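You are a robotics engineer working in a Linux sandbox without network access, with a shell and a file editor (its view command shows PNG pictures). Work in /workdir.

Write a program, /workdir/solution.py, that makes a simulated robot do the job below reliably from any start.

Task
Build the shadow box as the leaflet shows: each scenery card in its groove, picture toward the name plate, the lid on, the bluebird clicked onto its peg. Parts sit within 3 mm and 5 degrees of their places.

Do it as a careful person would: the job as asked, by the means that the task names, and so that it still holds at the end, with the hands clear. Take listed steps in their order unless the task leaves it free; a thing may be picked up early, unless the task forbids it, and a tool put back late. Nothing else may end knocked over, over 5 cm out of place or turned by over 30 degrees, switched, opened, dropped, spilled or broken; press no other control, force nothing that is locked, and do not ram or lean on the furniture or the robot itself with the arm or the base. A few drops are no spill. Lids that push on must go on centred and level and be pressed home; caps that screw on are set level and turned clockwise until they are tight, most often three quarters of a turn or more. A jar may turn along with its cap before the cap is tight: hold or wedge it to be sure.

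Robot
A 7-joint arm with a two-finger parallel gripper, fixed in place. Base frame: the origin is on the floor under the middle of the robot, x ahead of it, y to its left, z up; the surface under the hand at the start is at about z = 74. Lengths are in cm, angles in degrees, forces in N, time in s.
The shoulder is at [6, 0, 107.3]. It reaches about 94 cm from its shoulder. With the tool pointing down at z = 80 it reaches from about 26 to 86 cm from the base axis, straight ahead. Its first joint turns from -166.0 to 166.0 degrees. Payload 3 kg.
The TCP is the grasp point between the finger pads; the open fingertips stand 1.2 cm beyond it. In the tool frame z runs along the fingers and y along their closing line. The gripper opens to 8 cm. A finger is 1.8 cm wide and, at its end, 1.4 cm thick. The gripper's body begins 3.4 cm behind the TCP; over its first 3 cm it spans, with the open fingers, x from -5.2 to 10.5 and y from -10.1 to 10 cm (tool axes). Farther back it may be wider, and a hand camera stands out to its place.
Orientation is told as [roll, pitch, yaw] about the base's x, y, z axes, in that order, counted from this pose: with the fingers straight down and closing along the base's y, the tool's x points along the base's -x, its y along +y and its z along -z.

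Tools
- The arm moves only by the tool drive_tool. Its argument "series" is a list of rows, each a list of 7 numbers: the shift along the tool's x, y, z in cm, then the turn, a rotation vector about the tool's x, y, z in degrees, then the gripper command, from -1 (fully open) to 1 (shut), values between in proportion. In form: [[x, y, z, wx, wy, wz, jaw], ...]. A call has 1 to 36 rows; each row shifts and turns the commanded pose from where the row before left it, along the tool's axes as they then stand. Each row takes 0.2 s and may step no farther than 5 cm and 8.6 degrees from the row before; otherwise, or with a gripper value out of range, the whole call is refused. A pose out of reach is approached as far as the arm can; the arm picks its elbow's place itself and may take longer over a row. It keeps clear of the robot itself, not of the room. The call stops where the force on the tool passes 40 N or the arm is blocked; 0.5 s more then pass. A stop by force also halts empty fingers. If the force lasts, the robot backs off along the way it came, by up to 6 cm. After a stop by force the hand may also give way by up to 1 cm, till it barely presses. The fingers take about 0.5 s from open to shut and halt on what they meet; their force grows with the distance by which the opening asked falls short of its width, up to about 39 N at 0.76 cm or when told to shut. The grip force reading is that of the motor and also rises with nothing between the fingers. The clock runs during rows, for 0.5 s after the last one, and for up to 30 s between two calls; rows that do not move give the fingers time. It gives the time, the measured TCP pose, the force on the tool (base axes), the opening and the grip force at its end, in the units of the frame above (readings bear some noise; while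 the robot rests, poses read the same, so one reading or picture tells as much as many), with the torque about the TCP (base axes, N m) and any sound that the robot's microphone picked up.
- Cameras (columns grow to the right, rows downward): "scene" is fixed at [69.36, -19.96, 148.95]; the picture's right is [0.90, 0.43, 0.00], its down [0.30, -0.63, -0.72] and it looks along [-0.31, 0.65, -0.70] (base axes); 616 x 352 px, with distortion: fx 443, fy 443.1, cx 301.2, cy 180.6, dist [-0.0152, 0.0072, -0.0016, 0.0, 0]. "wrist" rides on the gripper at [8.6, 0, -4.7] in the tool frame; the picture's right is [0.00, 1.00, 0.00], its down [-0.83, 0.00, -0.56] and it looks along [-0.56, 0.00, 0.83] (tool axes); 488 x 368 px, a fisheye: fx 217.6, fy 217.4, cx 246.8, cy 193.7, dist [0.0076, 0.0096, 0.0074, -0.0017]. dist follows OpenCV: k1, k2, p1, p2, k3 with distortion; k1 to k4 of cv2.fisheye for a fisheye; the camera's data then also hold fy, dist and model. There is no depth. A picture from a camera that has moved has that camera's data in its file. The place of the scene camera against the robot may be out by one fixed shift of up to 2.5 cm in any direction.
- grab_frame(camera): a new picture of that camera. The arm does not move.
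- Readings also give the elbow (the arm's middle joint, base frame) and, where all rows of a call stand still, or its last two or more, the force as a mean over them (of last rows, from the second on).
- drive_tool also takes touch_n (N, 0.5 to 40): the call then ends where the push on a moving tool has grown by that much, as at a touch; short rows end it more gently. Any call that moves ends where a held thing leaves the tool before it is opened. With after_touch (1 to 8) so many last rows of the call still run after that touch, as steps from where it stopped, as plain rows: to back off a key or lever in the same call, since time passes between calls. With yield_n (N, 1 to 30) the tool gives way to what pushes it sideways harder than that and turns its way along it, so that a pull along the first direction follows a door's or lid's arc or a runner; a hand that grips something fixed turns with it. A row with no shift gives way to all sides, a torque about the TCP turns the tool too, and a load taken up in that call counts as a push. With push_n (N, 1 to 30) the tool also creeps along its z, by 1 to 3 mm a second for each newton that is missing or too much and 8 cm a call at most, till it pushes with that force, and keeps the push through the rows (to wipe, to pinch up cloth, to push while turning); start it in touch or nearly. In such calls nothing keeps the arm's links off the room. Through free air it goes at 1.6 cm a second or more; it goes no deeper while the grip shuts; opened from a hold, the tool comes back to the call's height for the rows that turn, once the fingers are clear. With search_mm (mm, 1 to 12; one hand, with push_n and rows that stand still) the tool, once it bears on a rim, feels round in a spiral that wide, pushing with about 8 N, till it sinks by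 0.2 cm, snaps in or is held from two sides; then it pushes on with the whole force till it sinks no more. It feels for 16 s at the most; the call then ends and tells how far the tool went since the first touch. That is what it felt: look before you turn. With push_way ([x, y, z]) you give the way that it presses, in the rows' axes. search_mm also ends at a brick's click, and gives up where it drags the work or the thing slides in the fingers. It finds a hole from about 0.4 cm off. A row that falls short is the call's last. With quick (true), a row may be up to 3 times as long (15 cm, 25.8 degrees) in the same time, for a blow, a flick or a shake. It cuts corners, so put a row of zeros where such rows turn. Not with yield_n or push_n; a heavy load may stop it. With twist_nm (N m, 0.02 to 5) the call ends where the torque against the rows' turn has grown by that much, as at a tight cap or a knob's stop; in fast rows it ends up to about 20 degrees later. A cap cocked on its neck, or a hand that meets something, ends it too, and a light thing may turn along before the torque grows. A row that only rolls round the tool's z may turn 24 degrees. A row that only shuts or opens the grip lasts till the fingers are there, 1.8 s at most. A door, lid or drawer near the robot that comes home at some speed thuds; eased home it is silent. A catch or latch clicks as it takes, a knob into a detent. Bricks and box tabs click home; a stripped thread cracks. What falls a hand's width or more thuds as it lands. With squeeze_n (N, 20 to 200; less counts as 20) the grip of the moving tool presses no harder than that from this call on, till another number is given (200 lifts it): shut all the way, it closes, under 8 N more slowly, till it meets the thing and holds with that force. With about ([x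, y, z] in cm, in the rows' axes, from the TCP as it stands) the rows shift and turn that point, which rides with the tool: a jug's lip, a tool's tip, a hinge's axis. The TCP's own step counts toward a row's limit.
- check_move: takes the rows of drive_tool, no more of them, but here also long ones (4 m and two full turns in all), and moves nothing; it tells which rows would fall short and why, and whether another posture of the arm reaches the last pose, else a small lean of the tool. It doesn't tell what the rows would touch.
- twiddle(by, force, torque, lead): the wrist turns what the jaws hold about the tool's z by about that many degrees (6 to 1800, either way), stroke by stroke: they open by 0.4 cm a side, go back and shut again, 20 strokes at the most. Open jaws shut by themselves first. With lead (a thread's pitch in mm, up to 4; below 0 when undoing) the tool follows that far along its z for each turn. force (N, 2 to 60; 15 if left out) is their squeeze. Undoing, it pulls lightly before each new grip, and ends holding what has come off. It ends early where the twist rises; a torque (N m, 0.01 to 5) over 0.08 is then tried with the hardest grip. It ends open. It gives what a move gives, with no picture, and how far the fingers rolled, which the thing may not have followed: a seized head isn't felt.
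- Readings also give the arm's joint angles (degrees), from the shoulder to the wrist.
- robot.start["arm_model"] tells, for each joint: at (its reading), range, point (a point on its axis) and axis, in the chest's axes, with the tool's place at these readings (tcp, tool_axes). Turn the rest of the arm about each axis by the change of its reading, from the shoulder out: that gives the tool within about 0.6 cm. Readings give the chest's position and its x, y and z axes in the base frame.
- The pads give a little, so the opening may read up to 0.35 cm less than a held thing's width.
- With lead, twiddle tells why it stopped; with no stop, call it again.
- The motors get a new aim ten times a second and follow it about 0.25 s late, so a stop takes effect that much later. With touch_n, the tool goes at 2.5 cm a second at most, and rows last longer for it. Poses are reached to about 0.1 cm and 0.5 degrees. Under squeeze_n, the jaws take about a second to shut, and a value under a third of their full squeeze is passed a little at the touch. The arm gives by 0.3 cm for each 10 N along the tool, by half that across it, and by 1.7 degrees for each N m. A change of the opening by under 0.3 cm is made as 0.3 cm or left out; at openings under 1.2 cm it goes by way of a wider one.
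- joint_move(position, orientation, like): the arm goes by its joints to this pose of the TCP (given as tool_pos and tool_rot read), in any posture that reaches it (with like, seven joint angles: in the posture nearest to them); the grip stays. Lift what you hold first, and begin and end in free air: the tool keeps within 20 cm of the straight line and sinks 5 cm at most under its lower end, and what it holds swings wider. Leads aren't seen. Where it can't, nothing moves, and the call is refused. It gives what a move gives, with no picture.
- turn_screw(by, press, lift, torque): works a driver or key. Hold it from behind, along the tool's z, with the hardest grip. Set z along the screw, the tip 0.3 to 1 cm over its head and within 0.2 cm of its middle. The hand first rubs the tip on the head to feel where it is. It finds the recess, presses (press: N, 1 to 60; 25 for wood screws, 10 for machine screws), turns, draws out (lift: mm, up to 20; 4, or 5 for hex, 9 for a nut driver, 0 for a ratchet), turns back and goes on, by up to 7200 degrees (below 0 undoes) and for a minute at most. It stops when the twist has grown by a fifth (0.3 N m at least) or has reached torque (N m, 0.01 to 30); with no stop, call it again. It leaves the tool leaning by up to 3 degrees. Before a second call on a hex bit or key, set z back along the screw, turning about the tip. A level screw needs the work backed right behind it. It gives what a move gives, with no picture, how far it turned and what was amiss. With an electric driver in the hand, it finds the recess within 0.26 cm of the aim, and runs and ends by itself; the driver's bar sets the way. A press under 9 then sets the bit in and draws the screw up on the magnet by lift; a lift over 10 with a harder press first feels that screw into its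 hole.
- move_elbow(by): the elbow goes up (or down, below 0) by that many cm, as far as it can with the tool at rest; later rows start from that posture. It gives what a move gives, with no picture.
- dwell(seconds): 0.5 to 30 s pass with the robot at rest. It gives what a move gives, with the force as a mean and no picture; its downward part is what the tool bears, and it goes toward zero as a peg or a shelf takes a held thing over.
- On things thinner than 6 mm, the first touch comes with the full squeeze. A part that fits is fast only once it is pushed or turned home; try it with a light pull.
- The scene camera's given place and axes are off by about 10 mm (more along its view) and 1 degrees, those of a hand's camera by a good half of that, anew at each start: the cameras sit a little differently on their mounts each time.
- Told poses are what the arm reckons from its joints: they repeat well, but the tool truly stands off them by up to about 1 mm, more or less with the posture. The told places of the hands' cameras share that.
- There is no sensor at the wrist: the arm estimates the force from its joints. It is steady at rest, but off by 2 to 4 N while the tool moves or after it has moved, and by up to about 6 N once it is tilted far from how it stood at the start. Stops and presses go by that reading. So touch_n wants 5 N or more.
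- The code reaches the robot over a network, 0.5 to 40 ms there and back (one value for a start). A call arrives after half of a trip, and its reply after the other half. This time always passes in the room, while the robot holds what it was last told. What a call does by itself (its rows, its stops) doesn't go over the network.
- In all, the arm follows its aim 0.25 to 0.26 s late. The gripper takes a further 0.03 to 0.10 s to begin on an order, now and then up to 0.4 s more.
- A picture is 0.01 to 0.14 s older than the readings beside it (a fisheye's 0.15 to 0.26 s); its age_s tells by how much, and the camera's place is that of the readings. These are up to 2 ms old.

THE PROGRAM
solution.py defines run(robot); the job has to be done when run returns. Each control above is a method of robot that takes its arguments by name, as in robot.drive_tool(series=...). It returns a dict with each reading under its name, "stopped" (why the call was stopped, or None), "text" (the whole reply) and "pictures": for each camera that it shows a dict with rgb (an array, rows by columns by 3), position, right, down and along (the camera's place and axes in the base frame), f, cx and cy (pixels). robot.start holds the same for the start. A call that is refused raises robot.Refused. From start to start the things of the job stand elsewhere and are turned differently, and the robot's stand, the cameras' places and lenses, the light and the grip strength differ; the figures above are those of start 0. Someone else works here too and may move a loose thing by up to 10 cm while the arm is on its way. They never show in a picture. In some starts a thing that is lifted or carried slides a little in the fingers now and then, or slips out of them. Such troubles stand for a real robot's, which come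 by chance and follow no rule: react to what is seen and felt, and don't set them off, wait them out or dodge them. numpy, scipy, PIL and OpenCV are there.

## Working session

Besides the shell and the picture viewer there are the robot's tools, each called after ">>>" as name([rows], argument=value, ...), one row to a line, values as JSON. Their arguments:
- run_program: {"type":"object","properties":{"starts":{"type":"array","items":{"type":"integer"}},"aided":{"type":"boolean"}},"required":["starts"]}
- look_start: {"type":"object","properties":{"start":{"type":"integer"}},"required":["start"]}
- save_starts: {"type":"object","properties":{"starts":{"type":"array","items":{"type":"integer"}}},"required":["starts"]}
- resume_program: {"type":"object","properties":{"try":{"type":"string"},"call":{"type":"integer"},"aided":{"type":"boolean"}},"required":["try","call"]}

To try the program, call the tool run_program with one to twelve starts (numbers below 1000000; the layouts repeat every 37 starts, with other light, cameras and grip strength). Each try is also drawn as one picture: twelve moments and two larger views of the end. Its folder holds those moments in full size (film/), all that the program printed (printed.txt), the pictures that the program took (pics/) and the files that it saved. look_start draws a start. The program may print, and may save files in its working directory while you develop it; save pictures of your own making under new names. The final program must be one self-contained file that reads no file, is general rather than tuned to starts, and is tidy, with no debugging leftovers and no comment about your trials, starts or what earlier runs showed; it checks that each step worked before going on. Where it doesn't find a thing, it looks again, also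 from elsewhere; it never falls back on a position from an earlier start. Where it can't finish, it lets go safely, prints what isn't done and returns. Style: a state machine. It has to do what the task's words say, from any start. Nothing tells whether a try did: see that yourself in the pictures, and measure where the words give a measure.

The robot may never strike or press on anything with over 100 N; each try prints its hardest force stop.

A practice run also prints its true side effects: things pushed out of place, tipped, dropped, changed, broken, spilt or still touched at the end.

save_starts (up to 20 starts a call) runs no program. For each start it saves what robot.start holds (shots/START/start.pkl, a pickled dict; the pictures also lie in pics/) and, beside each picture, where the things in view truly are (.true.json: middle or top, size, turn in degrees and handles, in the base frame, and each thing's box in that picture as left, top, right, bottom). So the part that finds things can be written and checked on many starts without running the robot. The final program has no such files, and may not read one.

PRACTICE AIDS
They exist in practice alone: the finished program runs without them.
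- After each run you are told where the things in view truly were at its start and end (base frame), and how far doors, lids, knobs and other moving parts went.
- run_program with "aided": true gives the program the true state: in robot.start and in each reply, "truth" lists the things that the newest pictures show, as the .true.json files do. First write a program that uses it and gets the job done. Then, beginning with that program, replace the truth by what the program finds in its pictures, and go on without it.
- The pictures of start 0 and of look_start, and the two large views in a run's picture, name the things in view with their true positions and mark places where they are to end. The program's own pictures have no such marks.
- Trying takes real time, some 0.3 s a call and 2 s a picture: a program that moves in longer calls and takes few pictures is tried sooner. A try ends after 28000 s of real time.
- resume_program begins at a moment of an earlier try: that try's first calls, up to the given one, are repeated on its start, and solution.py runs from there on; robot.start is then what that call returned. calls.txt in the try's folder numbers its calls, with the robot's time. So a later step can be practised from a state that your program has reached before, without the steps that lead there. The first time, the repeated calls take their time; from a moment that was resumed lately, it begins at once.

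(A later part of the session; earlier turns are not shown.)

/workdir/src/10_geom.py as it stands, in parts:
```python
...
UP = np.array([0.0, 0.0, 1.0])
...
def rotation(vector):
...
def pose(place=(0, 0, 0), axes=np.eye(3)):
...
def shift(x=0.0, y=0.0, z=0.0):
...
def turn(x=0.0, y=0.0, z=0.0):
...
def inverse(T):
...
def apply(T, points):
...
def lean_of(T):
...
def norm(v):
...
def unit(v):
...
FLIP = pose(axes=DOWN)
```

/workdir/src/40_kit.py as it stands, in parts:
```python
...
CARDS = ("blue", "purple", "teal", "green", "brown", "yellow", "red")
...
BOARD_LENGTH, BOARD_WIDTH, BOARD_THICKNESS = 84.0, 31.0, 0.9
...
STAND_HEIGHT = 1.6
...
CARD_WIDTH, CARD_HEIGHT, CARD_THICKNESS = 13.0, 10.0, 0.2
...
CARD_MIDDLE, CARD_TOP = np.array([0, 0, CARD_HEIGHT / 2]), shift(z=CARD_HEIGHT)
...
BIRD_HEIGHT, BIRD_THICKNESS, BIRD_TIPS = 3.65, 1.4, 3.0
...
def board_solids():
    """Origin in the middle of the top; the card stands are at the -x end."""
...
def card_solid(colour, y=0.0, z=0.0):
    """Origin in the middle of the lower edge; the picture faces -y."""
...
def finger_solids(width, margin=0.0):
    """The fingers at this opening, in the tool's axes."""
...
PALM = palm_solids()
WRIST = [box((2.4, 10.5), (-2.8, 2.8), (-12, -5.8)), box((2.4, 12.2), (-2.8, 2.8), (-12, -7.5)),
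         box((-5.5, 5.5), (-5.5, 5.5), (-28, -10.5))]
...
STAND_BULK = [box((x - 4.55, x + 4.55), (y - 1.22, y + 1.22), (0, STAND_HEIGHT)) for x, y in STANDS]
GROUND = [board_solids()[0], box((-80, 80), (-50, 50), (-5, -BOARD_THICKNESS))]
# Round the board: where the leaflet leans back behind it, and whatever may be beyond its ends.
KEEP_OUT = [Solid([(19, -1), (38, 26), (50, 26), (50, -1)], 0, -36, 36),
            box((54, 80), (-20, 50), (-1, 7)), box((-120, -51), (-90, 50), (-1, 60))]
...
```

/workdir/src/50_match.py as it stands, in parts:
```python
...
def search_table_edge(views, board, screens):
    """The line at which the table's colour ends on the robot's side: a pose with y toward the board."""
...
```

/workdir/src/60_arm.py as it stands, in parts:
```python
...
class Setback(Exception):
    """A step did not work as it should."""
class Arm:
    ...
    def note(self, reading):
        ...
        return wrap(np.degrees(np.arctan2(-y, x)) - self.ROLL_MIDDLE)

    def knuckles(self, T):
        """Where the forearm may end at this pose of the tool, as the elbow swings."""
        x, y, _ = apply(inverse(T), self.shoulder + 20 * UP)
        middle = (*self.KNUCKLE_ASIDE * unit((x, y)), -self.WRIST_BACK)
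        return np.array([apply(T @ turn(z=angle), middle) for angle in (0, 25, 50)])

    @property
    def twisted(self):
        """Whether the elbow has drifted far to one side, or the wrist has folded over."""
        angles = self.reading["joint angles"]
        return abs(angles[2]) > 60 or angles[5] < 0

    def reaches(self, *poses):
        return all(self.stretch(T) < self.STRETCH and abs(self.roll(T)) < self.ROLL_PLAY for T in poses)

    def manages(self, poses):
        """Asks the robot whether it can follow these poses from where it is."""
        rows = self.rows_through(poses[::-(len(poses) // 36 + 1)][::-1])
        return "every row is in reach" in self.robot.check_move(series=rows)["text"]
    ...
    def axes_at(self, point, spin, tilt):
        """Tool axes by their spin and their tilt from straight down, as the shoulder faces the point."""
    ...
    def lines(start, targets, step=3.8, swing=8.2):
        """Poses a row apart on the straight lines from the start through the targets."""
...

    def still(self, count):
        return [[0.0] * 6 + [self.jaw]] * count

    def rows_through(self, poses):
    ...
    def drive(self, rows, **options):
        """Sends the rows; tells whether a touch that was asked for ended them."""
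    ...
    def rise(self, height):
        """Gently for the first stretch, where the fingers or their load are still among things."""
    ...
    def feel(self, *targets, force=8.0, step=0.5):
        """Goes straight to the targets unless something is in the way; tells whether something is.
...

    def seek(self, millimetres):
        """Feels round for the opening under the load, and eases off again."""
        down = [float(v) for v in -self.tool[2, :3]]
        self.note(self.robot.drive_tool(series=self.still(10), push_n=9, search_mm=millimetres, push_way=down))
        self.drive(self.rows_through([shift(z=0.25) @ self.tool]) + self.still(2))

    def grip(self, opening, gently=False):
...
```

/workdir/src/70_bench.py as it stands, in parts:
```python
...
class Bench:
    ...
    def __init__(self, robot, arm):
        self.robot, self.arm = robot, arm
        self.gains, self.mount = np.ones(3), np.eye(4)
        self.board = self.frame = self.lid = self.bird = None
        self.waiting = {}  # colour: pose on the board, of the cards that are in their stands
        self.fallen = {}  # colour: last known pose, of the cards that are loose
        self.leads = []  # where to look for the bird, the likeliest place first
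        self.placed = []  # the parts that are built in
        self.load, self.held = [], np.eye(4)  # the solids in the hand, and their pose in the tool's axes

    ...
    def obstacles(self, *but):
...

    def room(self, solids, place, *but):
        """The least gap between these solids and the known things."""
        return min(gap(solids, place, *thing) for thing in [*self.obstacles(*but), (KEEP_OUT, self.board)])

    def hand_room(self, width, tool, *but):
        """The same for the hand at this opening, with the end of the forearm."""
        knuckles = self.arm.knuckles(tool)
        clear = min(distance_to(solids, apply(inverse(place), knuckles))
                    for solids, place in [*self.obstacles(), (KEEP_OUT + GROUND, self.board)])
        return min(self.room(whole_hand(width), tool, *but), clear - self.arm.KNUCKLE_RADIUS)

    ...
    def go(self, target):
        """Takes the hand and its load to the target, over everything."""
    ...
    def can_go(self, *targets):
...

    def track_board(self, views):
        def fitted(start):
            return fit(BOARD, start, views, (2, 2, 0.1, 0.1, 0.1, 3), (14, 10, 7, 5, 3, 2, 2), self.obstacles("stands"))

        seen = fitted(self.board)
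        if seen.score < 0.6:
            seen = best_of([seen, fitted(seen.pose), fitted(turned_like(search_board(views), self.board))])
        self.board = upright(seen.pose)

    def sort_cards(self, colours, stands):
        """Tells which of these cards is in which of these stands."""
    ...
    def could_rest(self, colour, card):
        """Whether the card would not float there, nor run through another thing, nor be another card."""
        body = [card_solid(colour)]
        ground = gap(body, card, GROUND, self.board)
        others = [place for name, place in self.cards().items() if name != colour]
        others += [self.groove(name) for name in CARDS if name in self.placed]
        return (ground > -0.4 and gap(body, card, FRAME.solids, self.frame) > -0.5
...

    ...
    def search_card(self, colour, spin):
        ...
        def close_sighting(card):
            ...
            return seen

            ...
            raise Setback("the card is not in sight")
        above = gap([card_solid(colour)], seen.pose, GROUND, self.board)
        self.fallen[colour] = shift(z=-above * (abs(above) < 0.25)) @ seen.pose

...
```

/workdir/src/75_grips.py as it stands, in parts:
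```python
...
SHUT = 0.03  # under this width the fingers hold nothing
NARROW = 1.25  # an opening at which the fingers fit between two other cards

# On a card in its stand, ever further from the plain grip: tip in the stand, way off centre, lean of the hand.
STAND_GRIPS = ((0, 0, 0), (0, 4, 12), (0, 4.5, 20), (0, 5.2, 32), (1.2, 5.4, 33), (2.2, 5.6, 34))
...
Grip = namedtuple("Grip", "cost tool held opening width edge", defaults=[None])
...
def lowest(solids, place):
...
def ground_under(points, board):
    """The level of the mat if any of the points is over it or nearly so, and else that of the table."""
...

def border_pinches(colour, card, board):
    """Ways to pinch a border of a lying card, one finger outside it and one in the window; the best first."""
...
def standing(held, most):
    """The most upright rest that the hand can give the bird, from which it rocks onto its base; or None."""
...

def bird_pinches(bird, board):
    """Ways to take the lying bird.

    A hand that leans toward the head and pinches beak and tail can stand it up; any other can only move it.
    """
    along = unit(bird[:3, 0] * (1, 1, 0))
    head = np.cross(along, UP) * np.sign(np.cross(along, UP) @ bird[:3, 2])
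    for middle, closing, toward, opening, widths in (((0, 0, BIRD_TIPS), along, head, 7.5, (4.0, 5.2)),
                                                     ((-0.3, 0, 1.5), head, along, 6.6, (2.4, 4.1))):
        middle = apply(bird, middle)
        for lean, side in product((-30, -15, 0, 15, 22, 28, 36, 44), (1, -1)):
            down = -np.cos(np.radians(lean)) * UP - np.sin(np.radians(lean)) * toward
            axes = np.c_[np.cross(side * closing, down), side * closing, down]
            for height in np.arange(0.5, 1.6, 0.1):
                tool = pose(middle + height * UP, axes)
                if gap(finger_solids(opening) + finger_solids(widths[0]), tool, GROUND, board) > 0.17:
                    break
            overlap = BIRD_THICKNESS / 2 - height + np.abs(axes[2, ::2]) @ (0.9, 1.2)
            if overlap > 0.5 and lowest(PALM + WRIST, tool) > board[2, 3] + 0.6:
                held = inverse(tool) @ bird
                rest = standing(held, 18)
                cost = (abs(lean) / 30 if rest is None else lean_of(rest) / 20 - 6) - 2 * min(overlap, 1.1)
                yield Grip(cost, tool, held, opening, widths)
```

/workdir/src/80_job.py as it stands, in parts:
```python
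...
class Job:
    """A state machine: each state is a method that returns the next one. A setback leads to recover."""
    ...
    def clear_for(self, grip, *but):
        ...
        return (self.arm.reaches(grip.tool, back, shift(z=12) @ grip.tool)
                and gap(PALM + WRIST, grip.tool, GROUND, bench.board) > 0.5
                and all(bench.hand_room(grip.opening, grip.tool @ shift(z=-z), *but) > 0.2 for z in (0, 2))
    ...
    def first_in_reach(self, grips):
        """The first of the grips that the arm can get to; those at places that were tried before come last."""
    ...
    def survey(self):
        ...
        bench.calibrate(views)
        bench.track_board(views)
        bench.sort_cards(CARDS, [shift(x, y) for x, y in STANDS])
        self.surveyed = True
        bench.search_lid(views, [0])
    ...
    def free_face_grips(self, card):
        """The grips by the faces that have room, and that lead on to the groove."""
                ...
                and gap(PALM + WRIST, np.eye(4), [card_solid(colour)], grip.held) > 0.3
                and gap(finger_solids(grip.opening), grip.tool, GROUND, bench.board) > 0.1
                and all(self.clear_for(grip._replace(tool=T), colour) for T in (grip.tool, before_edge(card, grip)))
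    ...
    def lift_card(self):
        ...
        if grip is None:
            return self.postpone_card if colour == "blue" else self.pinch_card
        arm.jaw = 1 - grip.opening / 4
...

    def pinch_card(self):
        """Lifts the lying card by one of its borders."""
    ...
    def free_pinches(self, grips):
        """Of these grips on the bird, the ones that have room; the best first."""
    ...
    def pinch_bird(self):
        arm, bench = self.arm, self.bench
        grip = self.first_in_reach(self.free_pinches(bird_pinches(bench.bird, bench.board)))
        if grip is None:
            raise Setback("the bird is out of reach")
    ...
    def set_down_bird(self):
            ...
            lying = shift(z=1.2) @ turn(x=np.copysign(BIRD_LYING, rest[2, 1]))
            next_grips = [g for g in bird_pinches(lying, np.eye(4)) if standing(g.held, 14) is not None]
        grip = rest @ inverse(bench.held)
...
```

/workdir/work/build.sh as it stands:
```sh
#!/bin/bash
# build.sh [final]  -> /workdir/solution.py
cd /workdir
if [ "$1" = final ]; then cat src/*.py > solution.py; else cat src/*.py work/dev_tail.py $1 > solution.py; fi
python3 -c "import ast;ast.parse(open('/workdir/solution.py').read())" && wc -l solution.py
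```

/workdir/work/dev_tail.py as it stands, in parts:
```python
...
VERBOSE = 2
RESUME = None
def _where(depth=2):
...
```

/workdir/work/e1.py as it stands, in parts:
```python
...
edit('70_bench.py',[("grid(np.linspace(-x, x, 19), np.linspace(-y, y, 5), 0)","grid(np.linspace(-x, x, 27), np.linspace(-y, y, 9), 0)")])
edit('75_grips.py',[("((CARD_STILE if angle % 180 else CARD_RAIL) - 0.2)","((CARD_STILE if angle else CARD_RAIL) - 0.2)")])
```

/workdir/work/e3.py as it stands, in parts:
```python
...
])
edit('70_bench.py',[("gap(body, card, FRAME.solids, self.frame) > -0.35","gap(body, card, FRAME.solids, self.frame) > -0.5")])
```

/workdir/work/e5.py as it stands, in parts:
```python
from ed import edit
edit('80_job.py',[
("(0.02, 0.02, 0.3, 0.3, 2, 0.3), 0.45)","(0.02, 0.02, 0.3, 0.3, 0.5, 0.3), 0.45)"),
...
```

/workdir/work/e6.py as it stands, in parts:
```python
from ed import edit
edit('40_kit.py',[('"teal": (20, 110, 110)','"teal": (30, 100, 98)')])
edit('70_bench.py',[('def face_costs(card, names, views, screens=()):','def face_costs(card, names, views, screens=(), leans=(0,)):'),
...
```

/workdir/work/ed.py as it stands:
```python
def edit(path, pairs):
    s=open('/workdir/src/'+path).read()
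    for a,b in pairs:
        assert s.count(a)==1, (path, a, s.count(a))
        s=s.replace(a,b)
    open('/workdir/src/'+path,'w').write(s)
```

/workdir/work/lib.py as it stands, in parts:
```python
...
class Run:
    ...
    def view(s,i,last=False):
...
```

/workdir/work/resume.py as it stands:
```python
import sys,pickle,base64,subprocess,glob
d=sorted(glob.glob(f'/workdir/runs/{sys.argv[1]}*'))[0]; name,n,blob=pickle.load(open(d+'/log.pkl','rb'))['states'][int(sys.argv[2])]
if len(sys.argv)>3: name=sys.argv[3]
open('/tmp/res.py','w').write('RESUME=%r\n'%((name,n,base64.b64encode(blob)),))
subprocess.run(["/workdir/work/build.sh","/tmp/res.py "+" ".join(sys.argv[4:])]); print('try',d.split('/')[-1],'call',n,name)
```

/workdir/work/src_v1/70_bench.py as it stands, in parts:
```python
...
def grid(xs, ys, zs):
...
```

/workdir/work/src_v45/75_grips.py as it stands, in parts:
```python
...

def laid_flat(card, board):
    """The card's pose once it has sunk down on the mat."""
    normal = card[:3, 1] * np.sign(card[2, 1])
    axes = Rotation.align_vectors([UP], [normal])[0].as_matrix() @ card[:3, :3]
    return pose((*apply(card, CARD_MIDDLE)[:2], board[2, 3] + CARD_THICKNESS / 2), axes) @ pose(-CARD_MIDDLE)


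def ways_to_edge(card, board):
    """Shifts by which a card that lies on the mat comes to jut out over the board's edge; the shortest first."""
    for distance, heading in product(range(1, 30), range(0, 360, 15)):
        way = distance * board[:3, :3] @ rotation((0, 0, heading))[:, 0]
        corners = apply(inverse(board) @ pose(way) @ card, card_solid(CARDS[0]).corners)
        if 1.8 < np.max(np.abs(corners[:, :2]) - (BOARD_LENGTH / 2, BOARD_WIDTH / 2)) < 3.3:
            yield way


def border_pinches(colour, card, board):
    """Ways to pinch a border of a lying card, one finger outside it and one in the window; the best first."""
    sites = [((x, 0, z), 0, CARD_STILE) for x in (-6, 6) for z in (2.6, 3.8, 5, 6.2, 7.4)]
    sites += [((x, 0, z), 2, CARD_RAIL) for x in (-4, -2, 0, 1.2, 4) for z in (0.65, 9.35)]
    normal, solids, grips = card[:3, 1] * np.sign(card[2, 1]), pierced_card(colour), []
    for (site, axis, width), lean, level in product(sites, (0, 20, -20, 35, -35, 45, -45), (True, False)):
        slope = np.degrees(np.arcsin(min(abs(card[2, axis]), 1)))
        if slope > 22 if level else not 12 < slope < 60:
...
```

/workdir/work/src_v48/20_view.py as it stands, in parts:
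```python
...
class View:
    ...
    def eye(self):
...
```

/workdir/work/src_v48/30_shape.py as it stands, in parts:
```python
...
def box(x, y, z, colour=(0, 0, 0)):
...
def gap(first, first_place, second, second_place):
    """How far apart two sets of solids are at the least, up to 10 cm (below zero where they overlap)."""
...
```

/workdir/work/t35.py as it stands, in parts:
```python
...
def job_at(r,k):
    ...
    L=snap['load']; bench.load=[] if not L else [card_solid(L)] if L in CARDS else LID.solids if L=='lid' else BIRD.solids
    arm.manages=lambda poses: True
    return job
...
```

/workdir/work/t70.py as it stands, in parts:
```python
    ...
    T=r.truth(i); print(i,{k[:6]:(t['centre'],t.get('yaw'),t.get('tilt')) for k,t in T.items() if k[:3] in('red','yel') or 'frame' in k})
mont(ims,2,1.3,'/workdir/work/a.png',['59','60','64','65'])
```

```bash
cd /workdir; cat > /tmp/e4.py <<'EOF'
import sys,re; sys.path.insert(0,'/workdir/work')
from ed import edit
edit('40_kit.py',[('''GROUND = [board_solids()[0], box((-80, 80), (-50, 50), (-5, -BOARD_THICKNESS))]
''','''BOARD_SLAB = board_solids()[:1]
TABLE_TOP = [box((-150, 150), (0, 100), (-5, 0))]  # from its near edge on
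''')])
edit('60_arm.py',[('''    def seek(self, millimetres):
        """Feels round for the opening under the load, and eases off again."""
        down = [float(v) for v in -self.tool[2, :3]]
        self.note(self.robot.drive_tool(series=self.still(10), push_n=9, search_mm=millimetres, push_way=down))
''','''    def wipe(self, *targets):
        """Goes through the targets at whatever height keeps up a light push on what is under the fingers."""
        rows = self.still(5) + self.rows_through(self.lines(self.tool, targets, 0.4))
        self.drive(rows, push_n=7, push_way=self.downward)

    def seek(self, millimetres):
        """Feels round for the opening under the load, and eases off again."""
        self.note(self.robot.drive_tool(series=self.still(10), push_n=9, search_mm=millimetres, push_way=self.downward))
'''),('''    def still(self, count):''','''    @property
    def downward(self):
        return (-self.tool[2, :3]).tolist()

    def still(self, count):''')])
edit('70_bench.py',[
('self.board = self.frame = self.lid = self.bird = None','self.board = self.table = self.frame = self.lid = self.bird = None'),
('''    def room(self, solids, place, *but):''','''    def grounds(self):
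        return [(BOARD_SLAB, self.board), (TABLE_TOP, self.table)]

    def over_ground(self, solids, place):
        """The least gap between these solids and the mat or the table."""
        return min(gap(solids, place, *ground) for ground in self.grounds())

    def room(self, solids, place, *but):'''),
('[*self.obstacles(), (KEEP_OUT + GROUND, self.board)])','[*self.obstacles(), *self.grounds(), (KEEP_OUT, self.board)])'),
('ground = gap(body, card, GROUND, self.board)','ground = self.over_ground(body, card)'),
('above = gap([card_solid(colour)], seen.pose, GROUND, self.board)','above = self.over_ground([card_solid(colour)], seen.pose)'),
('''    def track_board(self, views):''','''    def find_table(self, views):
        """If the table's near edge is not to be made out, the table counts as reaching far toward the robot."""
        seen = search_table_edge(views, self.board, self.obstacles())
        self.table = seen.pose @ shift(y=-30 * (seen.score < 0.16))

    def track_board(self, views):'''),
])
edit('75_grips.py',[
('''def border_pinches(''','''def laid_flat(card, board):
    """The card's pose once it has sunk down on the mat."""
    normal = card[:3, 1] * np.sign(card[2, 1])
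    axes = Rotation.align_vectors([UP], [normal])[0].as_matrix() @ card[:3, :3]
    return pose((*apply(card, CARD_MIDDLE)[:2], board[2, 3] + CARD_THICKNESS / 2), axes) @ pose(-CARD_MIDDLE)


def ways_to_edge(card, table):
    """Pairs of shifts, first along the table and then on, after which a flat card juts out over the table's edge."""
    out = apply(inverse(table) @ card, card_solid(CARDS[0]).corners)[:, 1].min() + OVERHANG
    for aside, share in product(sorted(range(-44, 45, 4), key=abs), (0, 0.5, 1)):
        yield pose(share * aside * table[:3, 0]), pose(aside * table[:3, 0] - out * table[:3, 1])


def tipped_off(card, board, table):
    """A flat card tips down onto the table's edge once its middle is past the mat's."""
    hinge, middle = board @ shift(y=-BOARD_WIDTH / 2), apply(card, CARD_MIDDLE)
    past, short = -apply(inverse(hinge), middle)[1], apply(inverse(table), middle)[1]
    slope = np.degrees(np.arctan2(BOARD_THICKNESS, past + short)) * (past > 0)
    return hinge @ turn(x=slope) @ inverse(hinge) @ card


def border_pinches('''),
('''NARROW = 1.25  # an opening at which the fingers fit between two other cards
''','''NARROW = 1.25  # an opening at which the fingers fit between two other cards
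OVERHANG = 2.4  # how far a flat card has to jut out over the table's edge for a finger to get under it
'''),
('''def bird_pinches(bird, board):
    """Ways to take the lying bird.

    A hand that leans toward the head and pinches beak and tail can stand it up; any other can only move it.
    """
    along = unit(bird[:3, 0] * (1, 1, 0))
    head = np.cross(along, UP) * np.sign(np.cross(along, UP) @ bird[:3, 2])
    for middle, closing, toward, opening, widths in (((0, 0, BIRD_TIPS), along, head, 7.5, (4.0, 5.2)),
                                                     ((-0.3, 0, 1.5), head, along, 6.6, (2.4, 4.1))):
        middle = apply(bird, middle)
        for lean, side in product((-30, -15, 0, 15, 22, 28, 36, 44), (1, -1)):
            down = -np.cos(np.radians(lean)) * UP - np.sin(np.radians(lean)) * toward
            axes = np.c_[np.cross(side * closing, down), side * closing, down]
            for height in np.arange(0.5, 1.6, 0.1):
                tool = pose(middle + height * UP, axes)
                if gap(finger_solids(opening) + finger_solids(widths[0]), tool, GROUND, board) > 0.17:
                    break
            overlap = BIRD_THICKNESS / 2 - height + np.abs(axes[2, ::2]) @ (0.9, 1.2)
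            if overlap > 0.5 and lowest(PALM + WRIST, tool) > board[2, 3] + 0.6:
                held = inverse(tool) @ bird
                rest = standing(held, 18)
                cost = (abs(lean) / 30 if rest is None else lean_of(rest) / 20 - 6) - 2 * min(overlap, 1.1)
                yield Grip(cost, tool, held, opening, widths)
''','''def bird_pinches(bird, board, askew=False):
    """Ways to take the lying bird: along its own axes, or askew to them.

    A hand that leans toward the head and pinches beak and tail can stand it up; any other can only move it.
    """
    along = unit(bird[:3, 0] * (1, 1, 0))
    head = np.cross(along, UP) * np.sign(np.cross(along, UP) @ bird[:3, 2])
    kinds = [((0, 0, BIRD_TIPS), along, head, 7.5, (4.0, 5.2)), ((-0.3, 0, 1.5), head, along, 6.6, (2.4, 4.1))]
    if askew:
        kinds = [((0, 0, 2.0), rotation(angle * UP) @ head, rotation(angle * UP) @ along, 7.5, (1.5, 5.5))
                 for angle in range(0, 360, 10)]
    for middle, closing, toward, opening, widths in kinds:
        middle = apply(bird, middle)
        for lean, side in product((0, 15, 28, 36, 44) if askew else (-30, -15, 0, 15, 22, 28, 36, 44), (1, -1)):
            down = -np.cos(np.radians(lean)) * UP - np.sin(np.radians(lean)) * toward
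            axes = np.c_[np.cross(side * closing, down), side * closing, down]
            tips = apply(pose(middle, axes), grid((-0.9, 0.9), np.linspace(-1, 1, 9) * (opening / 2 + 1.4), 1.2))
            height = max(ground_under(tips, board) + 0.22 - tips[:, 2].min(), 0.5)
            tool = pose(middle + height * UP, axes)
            overlap = BIRD_THICKNESS / 2 - height + np.abs(axes[2, ::2]) @ (0.9, 1.2)
            if overlap > 0.5 and lowest(PALM + WRIST, tool) > board[2, 3] + 0.6:
                held = inverse(tool) @ bird
                rest = None if askew else standing(held, 18)
                cost = (abs(lean) / 30 if rest is None else lean_of(rest) / 20 - 6) - 2 * min(overlap, 1.1)
                yield Grip(cost + 4 * abs(closing @ along * closing @ head), tool, held, opening, widths)
'''.replace('abs(closing @ along * closing @ head)','abs((closing @ along) * (closing @ head))')),
])
edit('80_job.py',[
('''        bench.track_board(views)
        bench.sort_cards(CARDS''','''        bench.track_board(views)
        bench.find_table(views)
        bench.sort_cards(CARDS'''),
('gap(PALM + WRIST, grip.tool, GROUND, bench.board) > 0.5','bench.over_ground(PALM + WRIST, grip.tool) > 0.5'),
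('gap(finger_solids(grip.opening), grip.tool, GROUND, bench.board) > 0.1','bench.over_ground(finger_solids(grip.opening), grip.tool) > 0.1'),
('return self.postpone_card if colour == "blue" else self.pinch_card','return self.slide_card if colour == "blue" else self.pinch_card'),
('''    def pinch_card(self):''','''    def choose_slide(self, card, lying):
        """The tool's poses for sliding the card to a place at the table's edge where it can be taken; or None."""
        arm, bench, colour = self.arm, self.bench, self.part
        column = [box((-CARD_WIDTH / 2, CARD_WIDTH / 2), (-3, 3), (0, CARD_HEIGHT))]
        on_stands = lowest([card_solid(colour)], card) > bench.board[2, 3] + STAND_HEIGHT - 0.4
        point = apply(card, CARD_MIDDLE) + CARD_THICKNESS / 2 * UP
        tools = [pose(point, arm.axes_at(point, spin, (0, 0, 0))) @ turn(y=lean) @ shift(z=-1.2 - abs(lean) / 60)
                 for lean in (0, 22, -22) for spin in sorted(range(-180, 91, 15), key=lambda spin: abs(spin + 45))]
        ends = []
        for ways in ways_to_edge(lying, bench.table):
            shifts, end = [np.eye(4), *arm.lines(np.eye(4), ways, 1.5)], ways[-1] @ lying
            rooms = np.minimum([bench.room(column, T @ lying, colour, "stands" * on_stands) for T in shifts], 0.5)
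            if (norm(ways[-1][:3, 3]) < 0.6 or abs(apply(inverse(bench.board) @ end, CARD_MIDDLE)[0]) > 37
                    or rooms[-1] < 0.5 or np.any(rooms < np.maximum.accumulate(rooms) - 0.2)
                    or any(np.allclose(end, other) for other in ends)):
                continue
            tool = next((tool for tool in tools if arm.reaches(*(T @ tool for T in shifts))
                         and all(bench.hand_room(0, T @ tool, colour, "stands") > 0.5 for T in shifts)), None)
            if tool is not None and bench.can_go(tool, ways[-1] @ tool):
                if self.first_in_reach(self.free_face_grips(tipped_off(end, bench.board, bench.table))):
                    return [tool, *(way @ tool for way in ways)]
                ends.append(end)
        return None

    def slide_card(self):
        """Slides the lying card under the fingertips till it juts out over the table's edge."""
        arm, bench, colour = self.arm, self.bench, self.part
        card = bench.fallen[colour]
        lying = laid_flat(card, bench.board)
        path = self.choose_slide(card, lying) if abs(card[2, 1]) > 0.9 else None
        if path is None:
            return self.postpone_card
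        arm.jaw = 1.0
        bench.go(shift(z=2.5) @ path[0])
        if not arm.feel(shift(z=-1) @ path[0], force=6, step=0.25):
            raise Setback("the card is not where it was")
        arm.wipe(*(T @ inverse(path[0]) @ arm.tool for T in path[1:]))
        bench.fallen[colour] = tipped_off(path[-1] @ inverse(path[0]) @ lying, bench.board, bench.table)
        arm.rise(2)
        return self.recover

    def pinch_card(self):'''),
('''        grip = self.first_in_reach(self.free_pinches(bird_pinches(bench.bird, bench.board)))
''','''        grip = (self.first_in_reach(self.free_pinches(bird_pinches(bench.bird, bench.board)))
                or self.first_in_reach(self.free_pinches(bird_pinches(bench.bird, bench.board, askew=True))))
'''),
('bird_pinches(lying, np.eye(4))','bird_pinches(lying, np.eye(4))'),
])
EOF
python3 /tmp/e4.py; grep -n "GROUND" src/*.py work/dev_tail.py; sed -i 's/vars(bench).update(snap\[.bench.\], robot=rec, arm=arm)/vars(bench).update({"table": TABLE_POSE, **snap["bench"]}, robot=rec, arm=arm)/; s/^RESUME = None/RESUME = TABLE_POSE = None/' work/dev_tail.py; grep -n "TABLE_POSE" work/dev_tail.py | cut -c1-60; cd work; python3 - <<'EOF'
s=open('t35.py').read()
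s=s.replace("    arm.manages=lambda","    if getattr(bench,'table',None) is None:\n        V=[r.view(i,True) for i in range(3)]; b=bench.board; bench.board=r.V[11]['board']; bench.find_table(V); bench.board=b\n    arm.manages=lambda")
open('t35.py','w').write(s)
EOF
cat > t80.py <<'EOF'
from t35 import *
for name,j in (('046_start9',0),('046_start9',1),('047_start5',0),('046_start7',2),('045_start3',0),('045_start4',0)):
    try: r=Run(name); k=[i for i,x in enumerate(r.L['states']) if x[0]=='lift_card'][j]
    except Exception as e: print(name,e); continue
    job=job_at(r,k); arm,bench=job.arm,job.bench; job.postponed=set(); B=inverse(bench.board); card=bench.fallen['blue']
    t=time.time(); g=next(job.free_face_grips(card),None); t1=time.time()-t
    p=job.choose_slide(card,laid_flat(card,bench.board))
    print(name,k,apply(B@card,grid((-6.5,6.5),0,(0,10))).round(1).tolist(),len(bench.waiting),'grip',g is not None,round(t1),p and [(B@T)[:3,3].round(1).tolist() for T in p],p and round(lean_of(p[0]@FLIP)),round(time.time()-t))
EOF
python3 t80.py
```

```text
8:RESUME = TABLE_POSE = None
82:            vars(job).update({"tried": [], "jammed": FalsTraceback (most recent call last):
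  File "/workdir/work/t80.py", line 7, in <module>
    p=job.choose_slide(card,laid_flat(card,bench.board))
  File "/workdir/src/80_job.py", line 421, in choose_slide
    rooms = np.minimum([bench.room(column, T @ lying, colour, "stands" * on_stands) for T in shifts], 0.5)
                                                              ~~~~~~~~~^~~~~~~~~~~
TypeError: can't multiply sequence by non-int of type 'numpy.bool'
```

```bash
cd /workdir; python3 - <<'EOF'
import sys; sys.path.insert(0,'/workdir/work')
from ed import edit
edit('80_job.py',[('''bench.board[2, 3] + STAND_HEIGHT - 0.4
''','''bench.board[2, 3] + STAND_HEIGHT - 0.4
        passed = (colour, "stands") if on_stands else (colour,)
'''),('T @ lying, colour, "stands" * on_stands)','T @ lying, *passed)')])
EOF
cd work; python3 t80.py
```

```text
046_start9 6 [[-39.8, -9.7, 0.2], [-37.5, -19.4, 0.2], [-27.1, -6.7, 0.1], [-24.8, -16.4, 0.1]] 6 grip False 0 [[-32.3, -13.1, 1.4], [-32.3, -13.1, 1.4], [-32.3, -18.0, 1.4]] 0 1
046_start9 29 [[-39.7, -9.7, 0.2], [-37.4, -19.4, 0.2], [-27.0, -6.7, 0.2], [-24.8, -16.5, 0.1]] 0 grip False 0 [[-32.2, -13.1, 1.5], [-32.2, -13.1, 1.5], [-32.2, -18.0, 1.5]] 0 1
047_start5 6 [[-2.4, 14.4, 0.1], [-9.0, 6.9, 0.9], [7.3, 5.8, 1.1], [0.7, -1.6, 1.8]] 6 grip False 0 None None 4
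046_start7 35 [[-31.4, 10.5, 1.9], [-31.4, 0.5, 1.8], [-18.4, 10.5, 1.8], [-18.4, 0.5, 1.8]] 0 grip False 0 [[-24.9, 5.5, 3.1], [-24.9, 5.5, 3.1], [-25.1, -17.4, 3.1]] 0 1
045_start3 6 [[-40.0, -9.6, 0.1], [-37.8, -19.3, 0.1], [-27.4, -6.7, 0.1], [-25.1, -16.4, 0.1]] 6 grip False 0 [[-32.6, -13.0, 1.4], [-32.6, -13.0, 1.4], [-32.6, -16.1, 1.4]] 0 1
045_start4 list index out of range
```

```bash
cd /workdir/work; python3 - <<'EOF'
s=open('resume.py').read()
s=s.replace("open('/tmp/res.py','w').write('RESUME=%r\\n'%((name,n,base64.b64encode(blob)),))","""tp='None'
if 'table' not in pickle.loads(blob)['bench']:
    sys.path.insert(0,'/workdir/work'); from t35 import job_at,Run
    tp='np.array(%r)'%job_at(Run(d.split('/')[-1]),int(sys.argv[2])).bench.table.tolist()
open('/tmp/res.py','w').write('RESUME=%r\\nTABLE_POSE=%s\\n'%((name,n,base64.b64encode(blob)),tp))""")
open('resume.py','w').write(s)
EOF
cat > x_stop.py <<'EOF'
_next0 = Job.next_step
Job.next_step = lambda self: self.withdraw if 'blue' in self.bench.placed else _next0(self)
Job.TRIES = 5
EOF
python3 resume.py 046_start9 6 lift_card /workdir/work/x_stop.py
```

```text
2495 solution.py
try 046_start9 call 54 lift_card
```

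>>> resume_program(try="046_start9", call=54, aided=true)

```text
start 9: the program ran to its end; ended at 216 s after 58 calls; force stops 0; side effects: none; picture: runs/050_start9/film.png
truly, at the start (base frame, cm): shadow box frame middle [28.1, 52.7, 80.7], turned -45.0 degrees; blue scenery card middle [10.9, 84.2, 79.9], turned -45.0 degrees; purple scenery card middle [12.2, 63.0, 79.9], turned -45.0 degrees; teal scenery card middle [0.9, 74.3, 79.9], turned -45.0 degrees; green scenery card middle [22.1, 72.8, 79.9], turned -45.0 degrees; brown scenery card middle [7.1, 57.9, 79.9], turned -45.0 degrees; yellow scenery card middle [5.9, 79.3, 79.9], turned -45.0 degrees; red scenery card middle [17.0, 67.8, 79.9], turned -45.0 degrees; shadow box lid middle [43.9, 38.8, 77.1], turned -45.0 degrees; wooden bluebird middle [28.2, 28.9, 75.6], turned -73.0 degrees; shadow box project board middle [27.7, 52.3, 75.2], turned -45.0 degrees; shadow box leaflet middle [54.9, 67.7, 87.3], turned -50.0 degrees
truly, at the end (base frame, cm): shadow box frame middle [28.1, 52.7, 80.7], turned -45.0 degrees; blue scenery card middle [33.8, 58.4, 81.5], turned -45.0 degrees; purple scenery card middle [12.2, 63.0, 79.9], turned -45.0 degrees; teal scenery card middle [0.9, 74.4, 79.9], turned -45.0 degrees; green scenery card middle [22.1, 72.8, 79.9], turned -45.0 degrees; brown scenery card middle [7.1, 57.9, 79.9], turned -45.0 degrees; yellow scenery card middle [5.9, 79.3, 79.9], turned -45.0 degrees; red scenery card middle [17.0, 67.7, 79.9], turned -45.0 degrees; shadow box lid middle [43.9, 38.8, 77.1], turned -45.0 degrees; wooden bluebird middle [28.1, 28.9, 75.6], turned -73.0 degrees; shadow box project board middle [27.7, 52.3, 75.2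], turned -45.0 degrees; shadow box leaflet middle [54.9, 67.7, 87.3], turned -50.0 degrees
Not done: purple, teal, green, brown, yellow, red, lid, bird
SETBACKS [] heard []
cpu 9 s, calls 112, views 9
```

```bash
cd /workdir/work; grep "^==\|wipe" ../runs/050_start9/trace.txt | cut -c1-170; python3 resume.py 046_start7 35 lift_card /workdir/work/x_stop.py
```

```text
== [0] lift_card blue @54
== [1] slide_card blue @54
#60 106s wipe<slide_card 18r {'push_n': 7, 'push_way': [-0.0, 0.001745328365898309, 0.9999984769132877]} p[-7.91, 62.68, 76.08] r[0.2, -0.3, 38.7] F[3.0, 0.6, 4.4] w0.0 q
== [2] recover blue @61
== [3] find_card blue @71
== [4] lift_card blue @80
== [5] slot_card blue @90
== [6] regrip_card blue @90
== [7] slot_card blue @99
== [8] check_card blue @108
2495 solution.py
try 046_start7 call 240 lift_card
```

>>> resume_program(try="046_start7", call=240, aided=true)

```text
start 7: the program ran to its end; ended at 812 s after 219 calls; force stops 0; side effects: none; picture: runs/051_start7/film.png
truly, at the start (base frame, cm): shadow box frame middle [43.3, 42.0, 80.7], turned -45.0 degrees; blue scenery card middle [25.8, 73.4, 79.9], turned -45.0 degrees; purple scenery card middle [27.3, 52.1, 79.9], turned -45.0 degrees; teal scenery card middle [15.9, 63.4, 79.9], turned -45.0 degrees; green scenery card middle [37.1, 62.1, 79.9], turned -45.0 degrees; brown scenery card middle [22.2, 47.1, 79.9], turned -45.0 degrees; yellow scenery card middle [20.9, 68.4, 79.9], turned -45.0 degrees; red scenery card middle [32.1, 57.0, 79.9], turned -45.0 degrees; shadow box lid middle [56.0, 26.9, 77.1], turned -44.0 degrees; wooden bluebird middle [59.6, 10.5, 75.9], turned -138.0 degrees
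truly, at the end (base frame, cm): shadow box frame middle [43.3, 41.9, 80.7], turned -45.0 degrees; blue scenery card middle [49.0, 47.7, 81.5], turned -45.0 degrees; purple scenery card middle [47.4, 45.9, 81.5], turned -45.0 degrees; teal scenery card middle [45.7, 44.2, 81.5], turned -45.0 degrees; green scenery card middle [43.9, 42.6, 81.5], turned -45.0 degrees; brown scenery card middle [42.2, 40.9, 81.5], turned -45.0 degrees; yellow scenery card middle [40.5, 39.2, 81.5], turned -45.0 degrees; red scenery card middle [38.8, 37.6, 81.5], turned -45.0 degrees; shadow box lid middle [55.9, 26.9, 77.1], turned -44.0 degrees; wooden bluebird middle [59.6, 10.5, 75.9], turned -138.0 degrees; shadow box project board middle [42.8, 41.6, 75.2], turned -45.0 degrees; shadow box leaflet middle [70.5, 54.8, 87.3], turned -48.0 degrees
Not done: lid, bird
SETBACKS [] heard []
cpu 53 s, calls 459, views 45
```

```bash
cd /workdir; ls runs | tail -8; grep "^==\|wipe" runs/051_start7/trace.txt | head -80; wc -l src/*.py
```

```text
048_start2062
048_start2064
048_start2065
049_start0
049_start1
049_start29
050_start9
051_start7
== [0] lift_card blue @240
== [1] slide_card blue @240
#246 418s wipe<slide_card 36r {'push_n': 7, 'push_way': [-0.0017453283658983088, 0.0034906460986589448, 0.9999923845803574]} p[20.68, 54.58, 76.17] r[-0.4, -0.1, 114.7] F[6.5, 4.5, 6.1] w0.0 q7 -56.7  
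#247 424s wipe<slide_card 27r {'push_n': 7, 'push_way': [-0.0017453283658983088, 0.0034906460986589448, 0.9999923845803574]} p[12.89, 46.69, 75.8] r[-0.3, 0.1, 114.7] F[0.8, 0.8, 0.5] w0.0 q7 -52.2  
== [2] recover blue @248
== [3] find_card blue @258
== [4] lift_card blue @276
== [5] slide_card blue @276
#282 483s wipe<slide_card 36r {'push_n': 7, 'push_way': [-4.336808689942018e-19, 0.0069812602979615525, 0.999975630705395]} p[18.79, 52.68, 76.17] r[-0.4, -0.3, 116.2] F[6.4, 5.3, 6.0] w0.0 q7 -48.0  
#283 487s wipe<slide_card 20r {'push_n': 7, 'push_way': [-4.336808689942018e-19, 0.0069812602979615525, 0.999975630705395]} p[13.24, 47.08, 76.15] r[-0.6, -0.4, 116.1] F[5.2, 4.1, 5.7] w0.0 q7 -43.2  
== [6] recover blue @284
== [7] find_card blue @294
== [8] lift_card blue @312
== [9] slide_card blue @312
#318 546s wipe<slide_card 36r {'push_n': 7, 'push_way': [0.0017453283658983086, -0.0017453257076118658, 0.9999969538288951]} p[18.75, 52.71, 76.15] r[-0.1, -0.3, 115.7] F[5.6, 4.9, 5.8] w0.0 q7 -39.0  
#319 550s wipe<slide_card 20r {'push_n': 7, 'push_way': [0.0017453283658983086, -0.0017453257076118658, 0.9999969538288951]} p[13.23, 47.22, 76.14] r[-0.5, -0.4, 115.6] F[7.1, 5.7, 7.0] w0.0 q7 -33.1  
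== [10] recover blue @320
== [11] find_card blue @330
== [12] lift_card blue @348
== [13] slide_card blue @348
#354 609s wipe<slide_card 36r {'push_n': 7, 'push_way': [-0.0, -0.00523596383141958, 0.999986292247427]} p[18.48, 52.52, 77.24] r[0.1, -0.1, 115.6] F[1.2, 0.7, -1.0] w0.0 q7 -24.9  
#355 614s wipe<slide_card 20r {'push_n': 7, 'push_way': [-0.0, -0.00523596383141958, 0.999986292247427]} p[13.19, 47.15, 76.12] r[-0.3, -0.3, 115.5] F[5.7, 5.5, 5.8] w0.0 q7 -16.9  
== [14] recover blue @356
== [15] find_card blue @366
== [16] lift_card blue @384
== [17] slide_card blue @384
#390 672s wipe<slide_card 36r {'push_n': 7, 'push_way': [-0.0034906514152237317, -0.0017453177327606357, 0.9999923845803571]} p[13.2, 47.46, 76.91] r[-0.1, 0.0, 119.2] F[0.8, 1.0, 0.2] w0.0 q7 -7.4  
#391 672s wipe<slide_card 1r {'push_n': 7, 'push_way': [-0.0034906514152237317, -0.0017453177327606357, 0.9999923845803571]} p[13.0, 47.25, 76.77] r[-0.2, 0.0, 119.2] F[1.6, 1.3, 4.1] w0.0 q7 -6.7  
== [18] recover blue @392
== [19] find_card blue @402
== [20] lift_card blue @411
== [21] slot_card blue @421
== [22] regrip_card blue @421
== [23] slot_card blue @429
== [24] regrip_card blue @429
== [25] slot_card blue @437
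== [26] regrip_card blue @437
== [27] slot_card blue @445
== [28] check_card blue @455
    96 src/10_geom.py
    98 src/20_view.py
   134 src/30_shape.py
   189 src/40_kit.py
   332 src/50_match.py
   201 src/60_arm.py
   404 src/70_bench.py
   212 src/75_grips.py
   727 src/80_job.py
  2393 total
```

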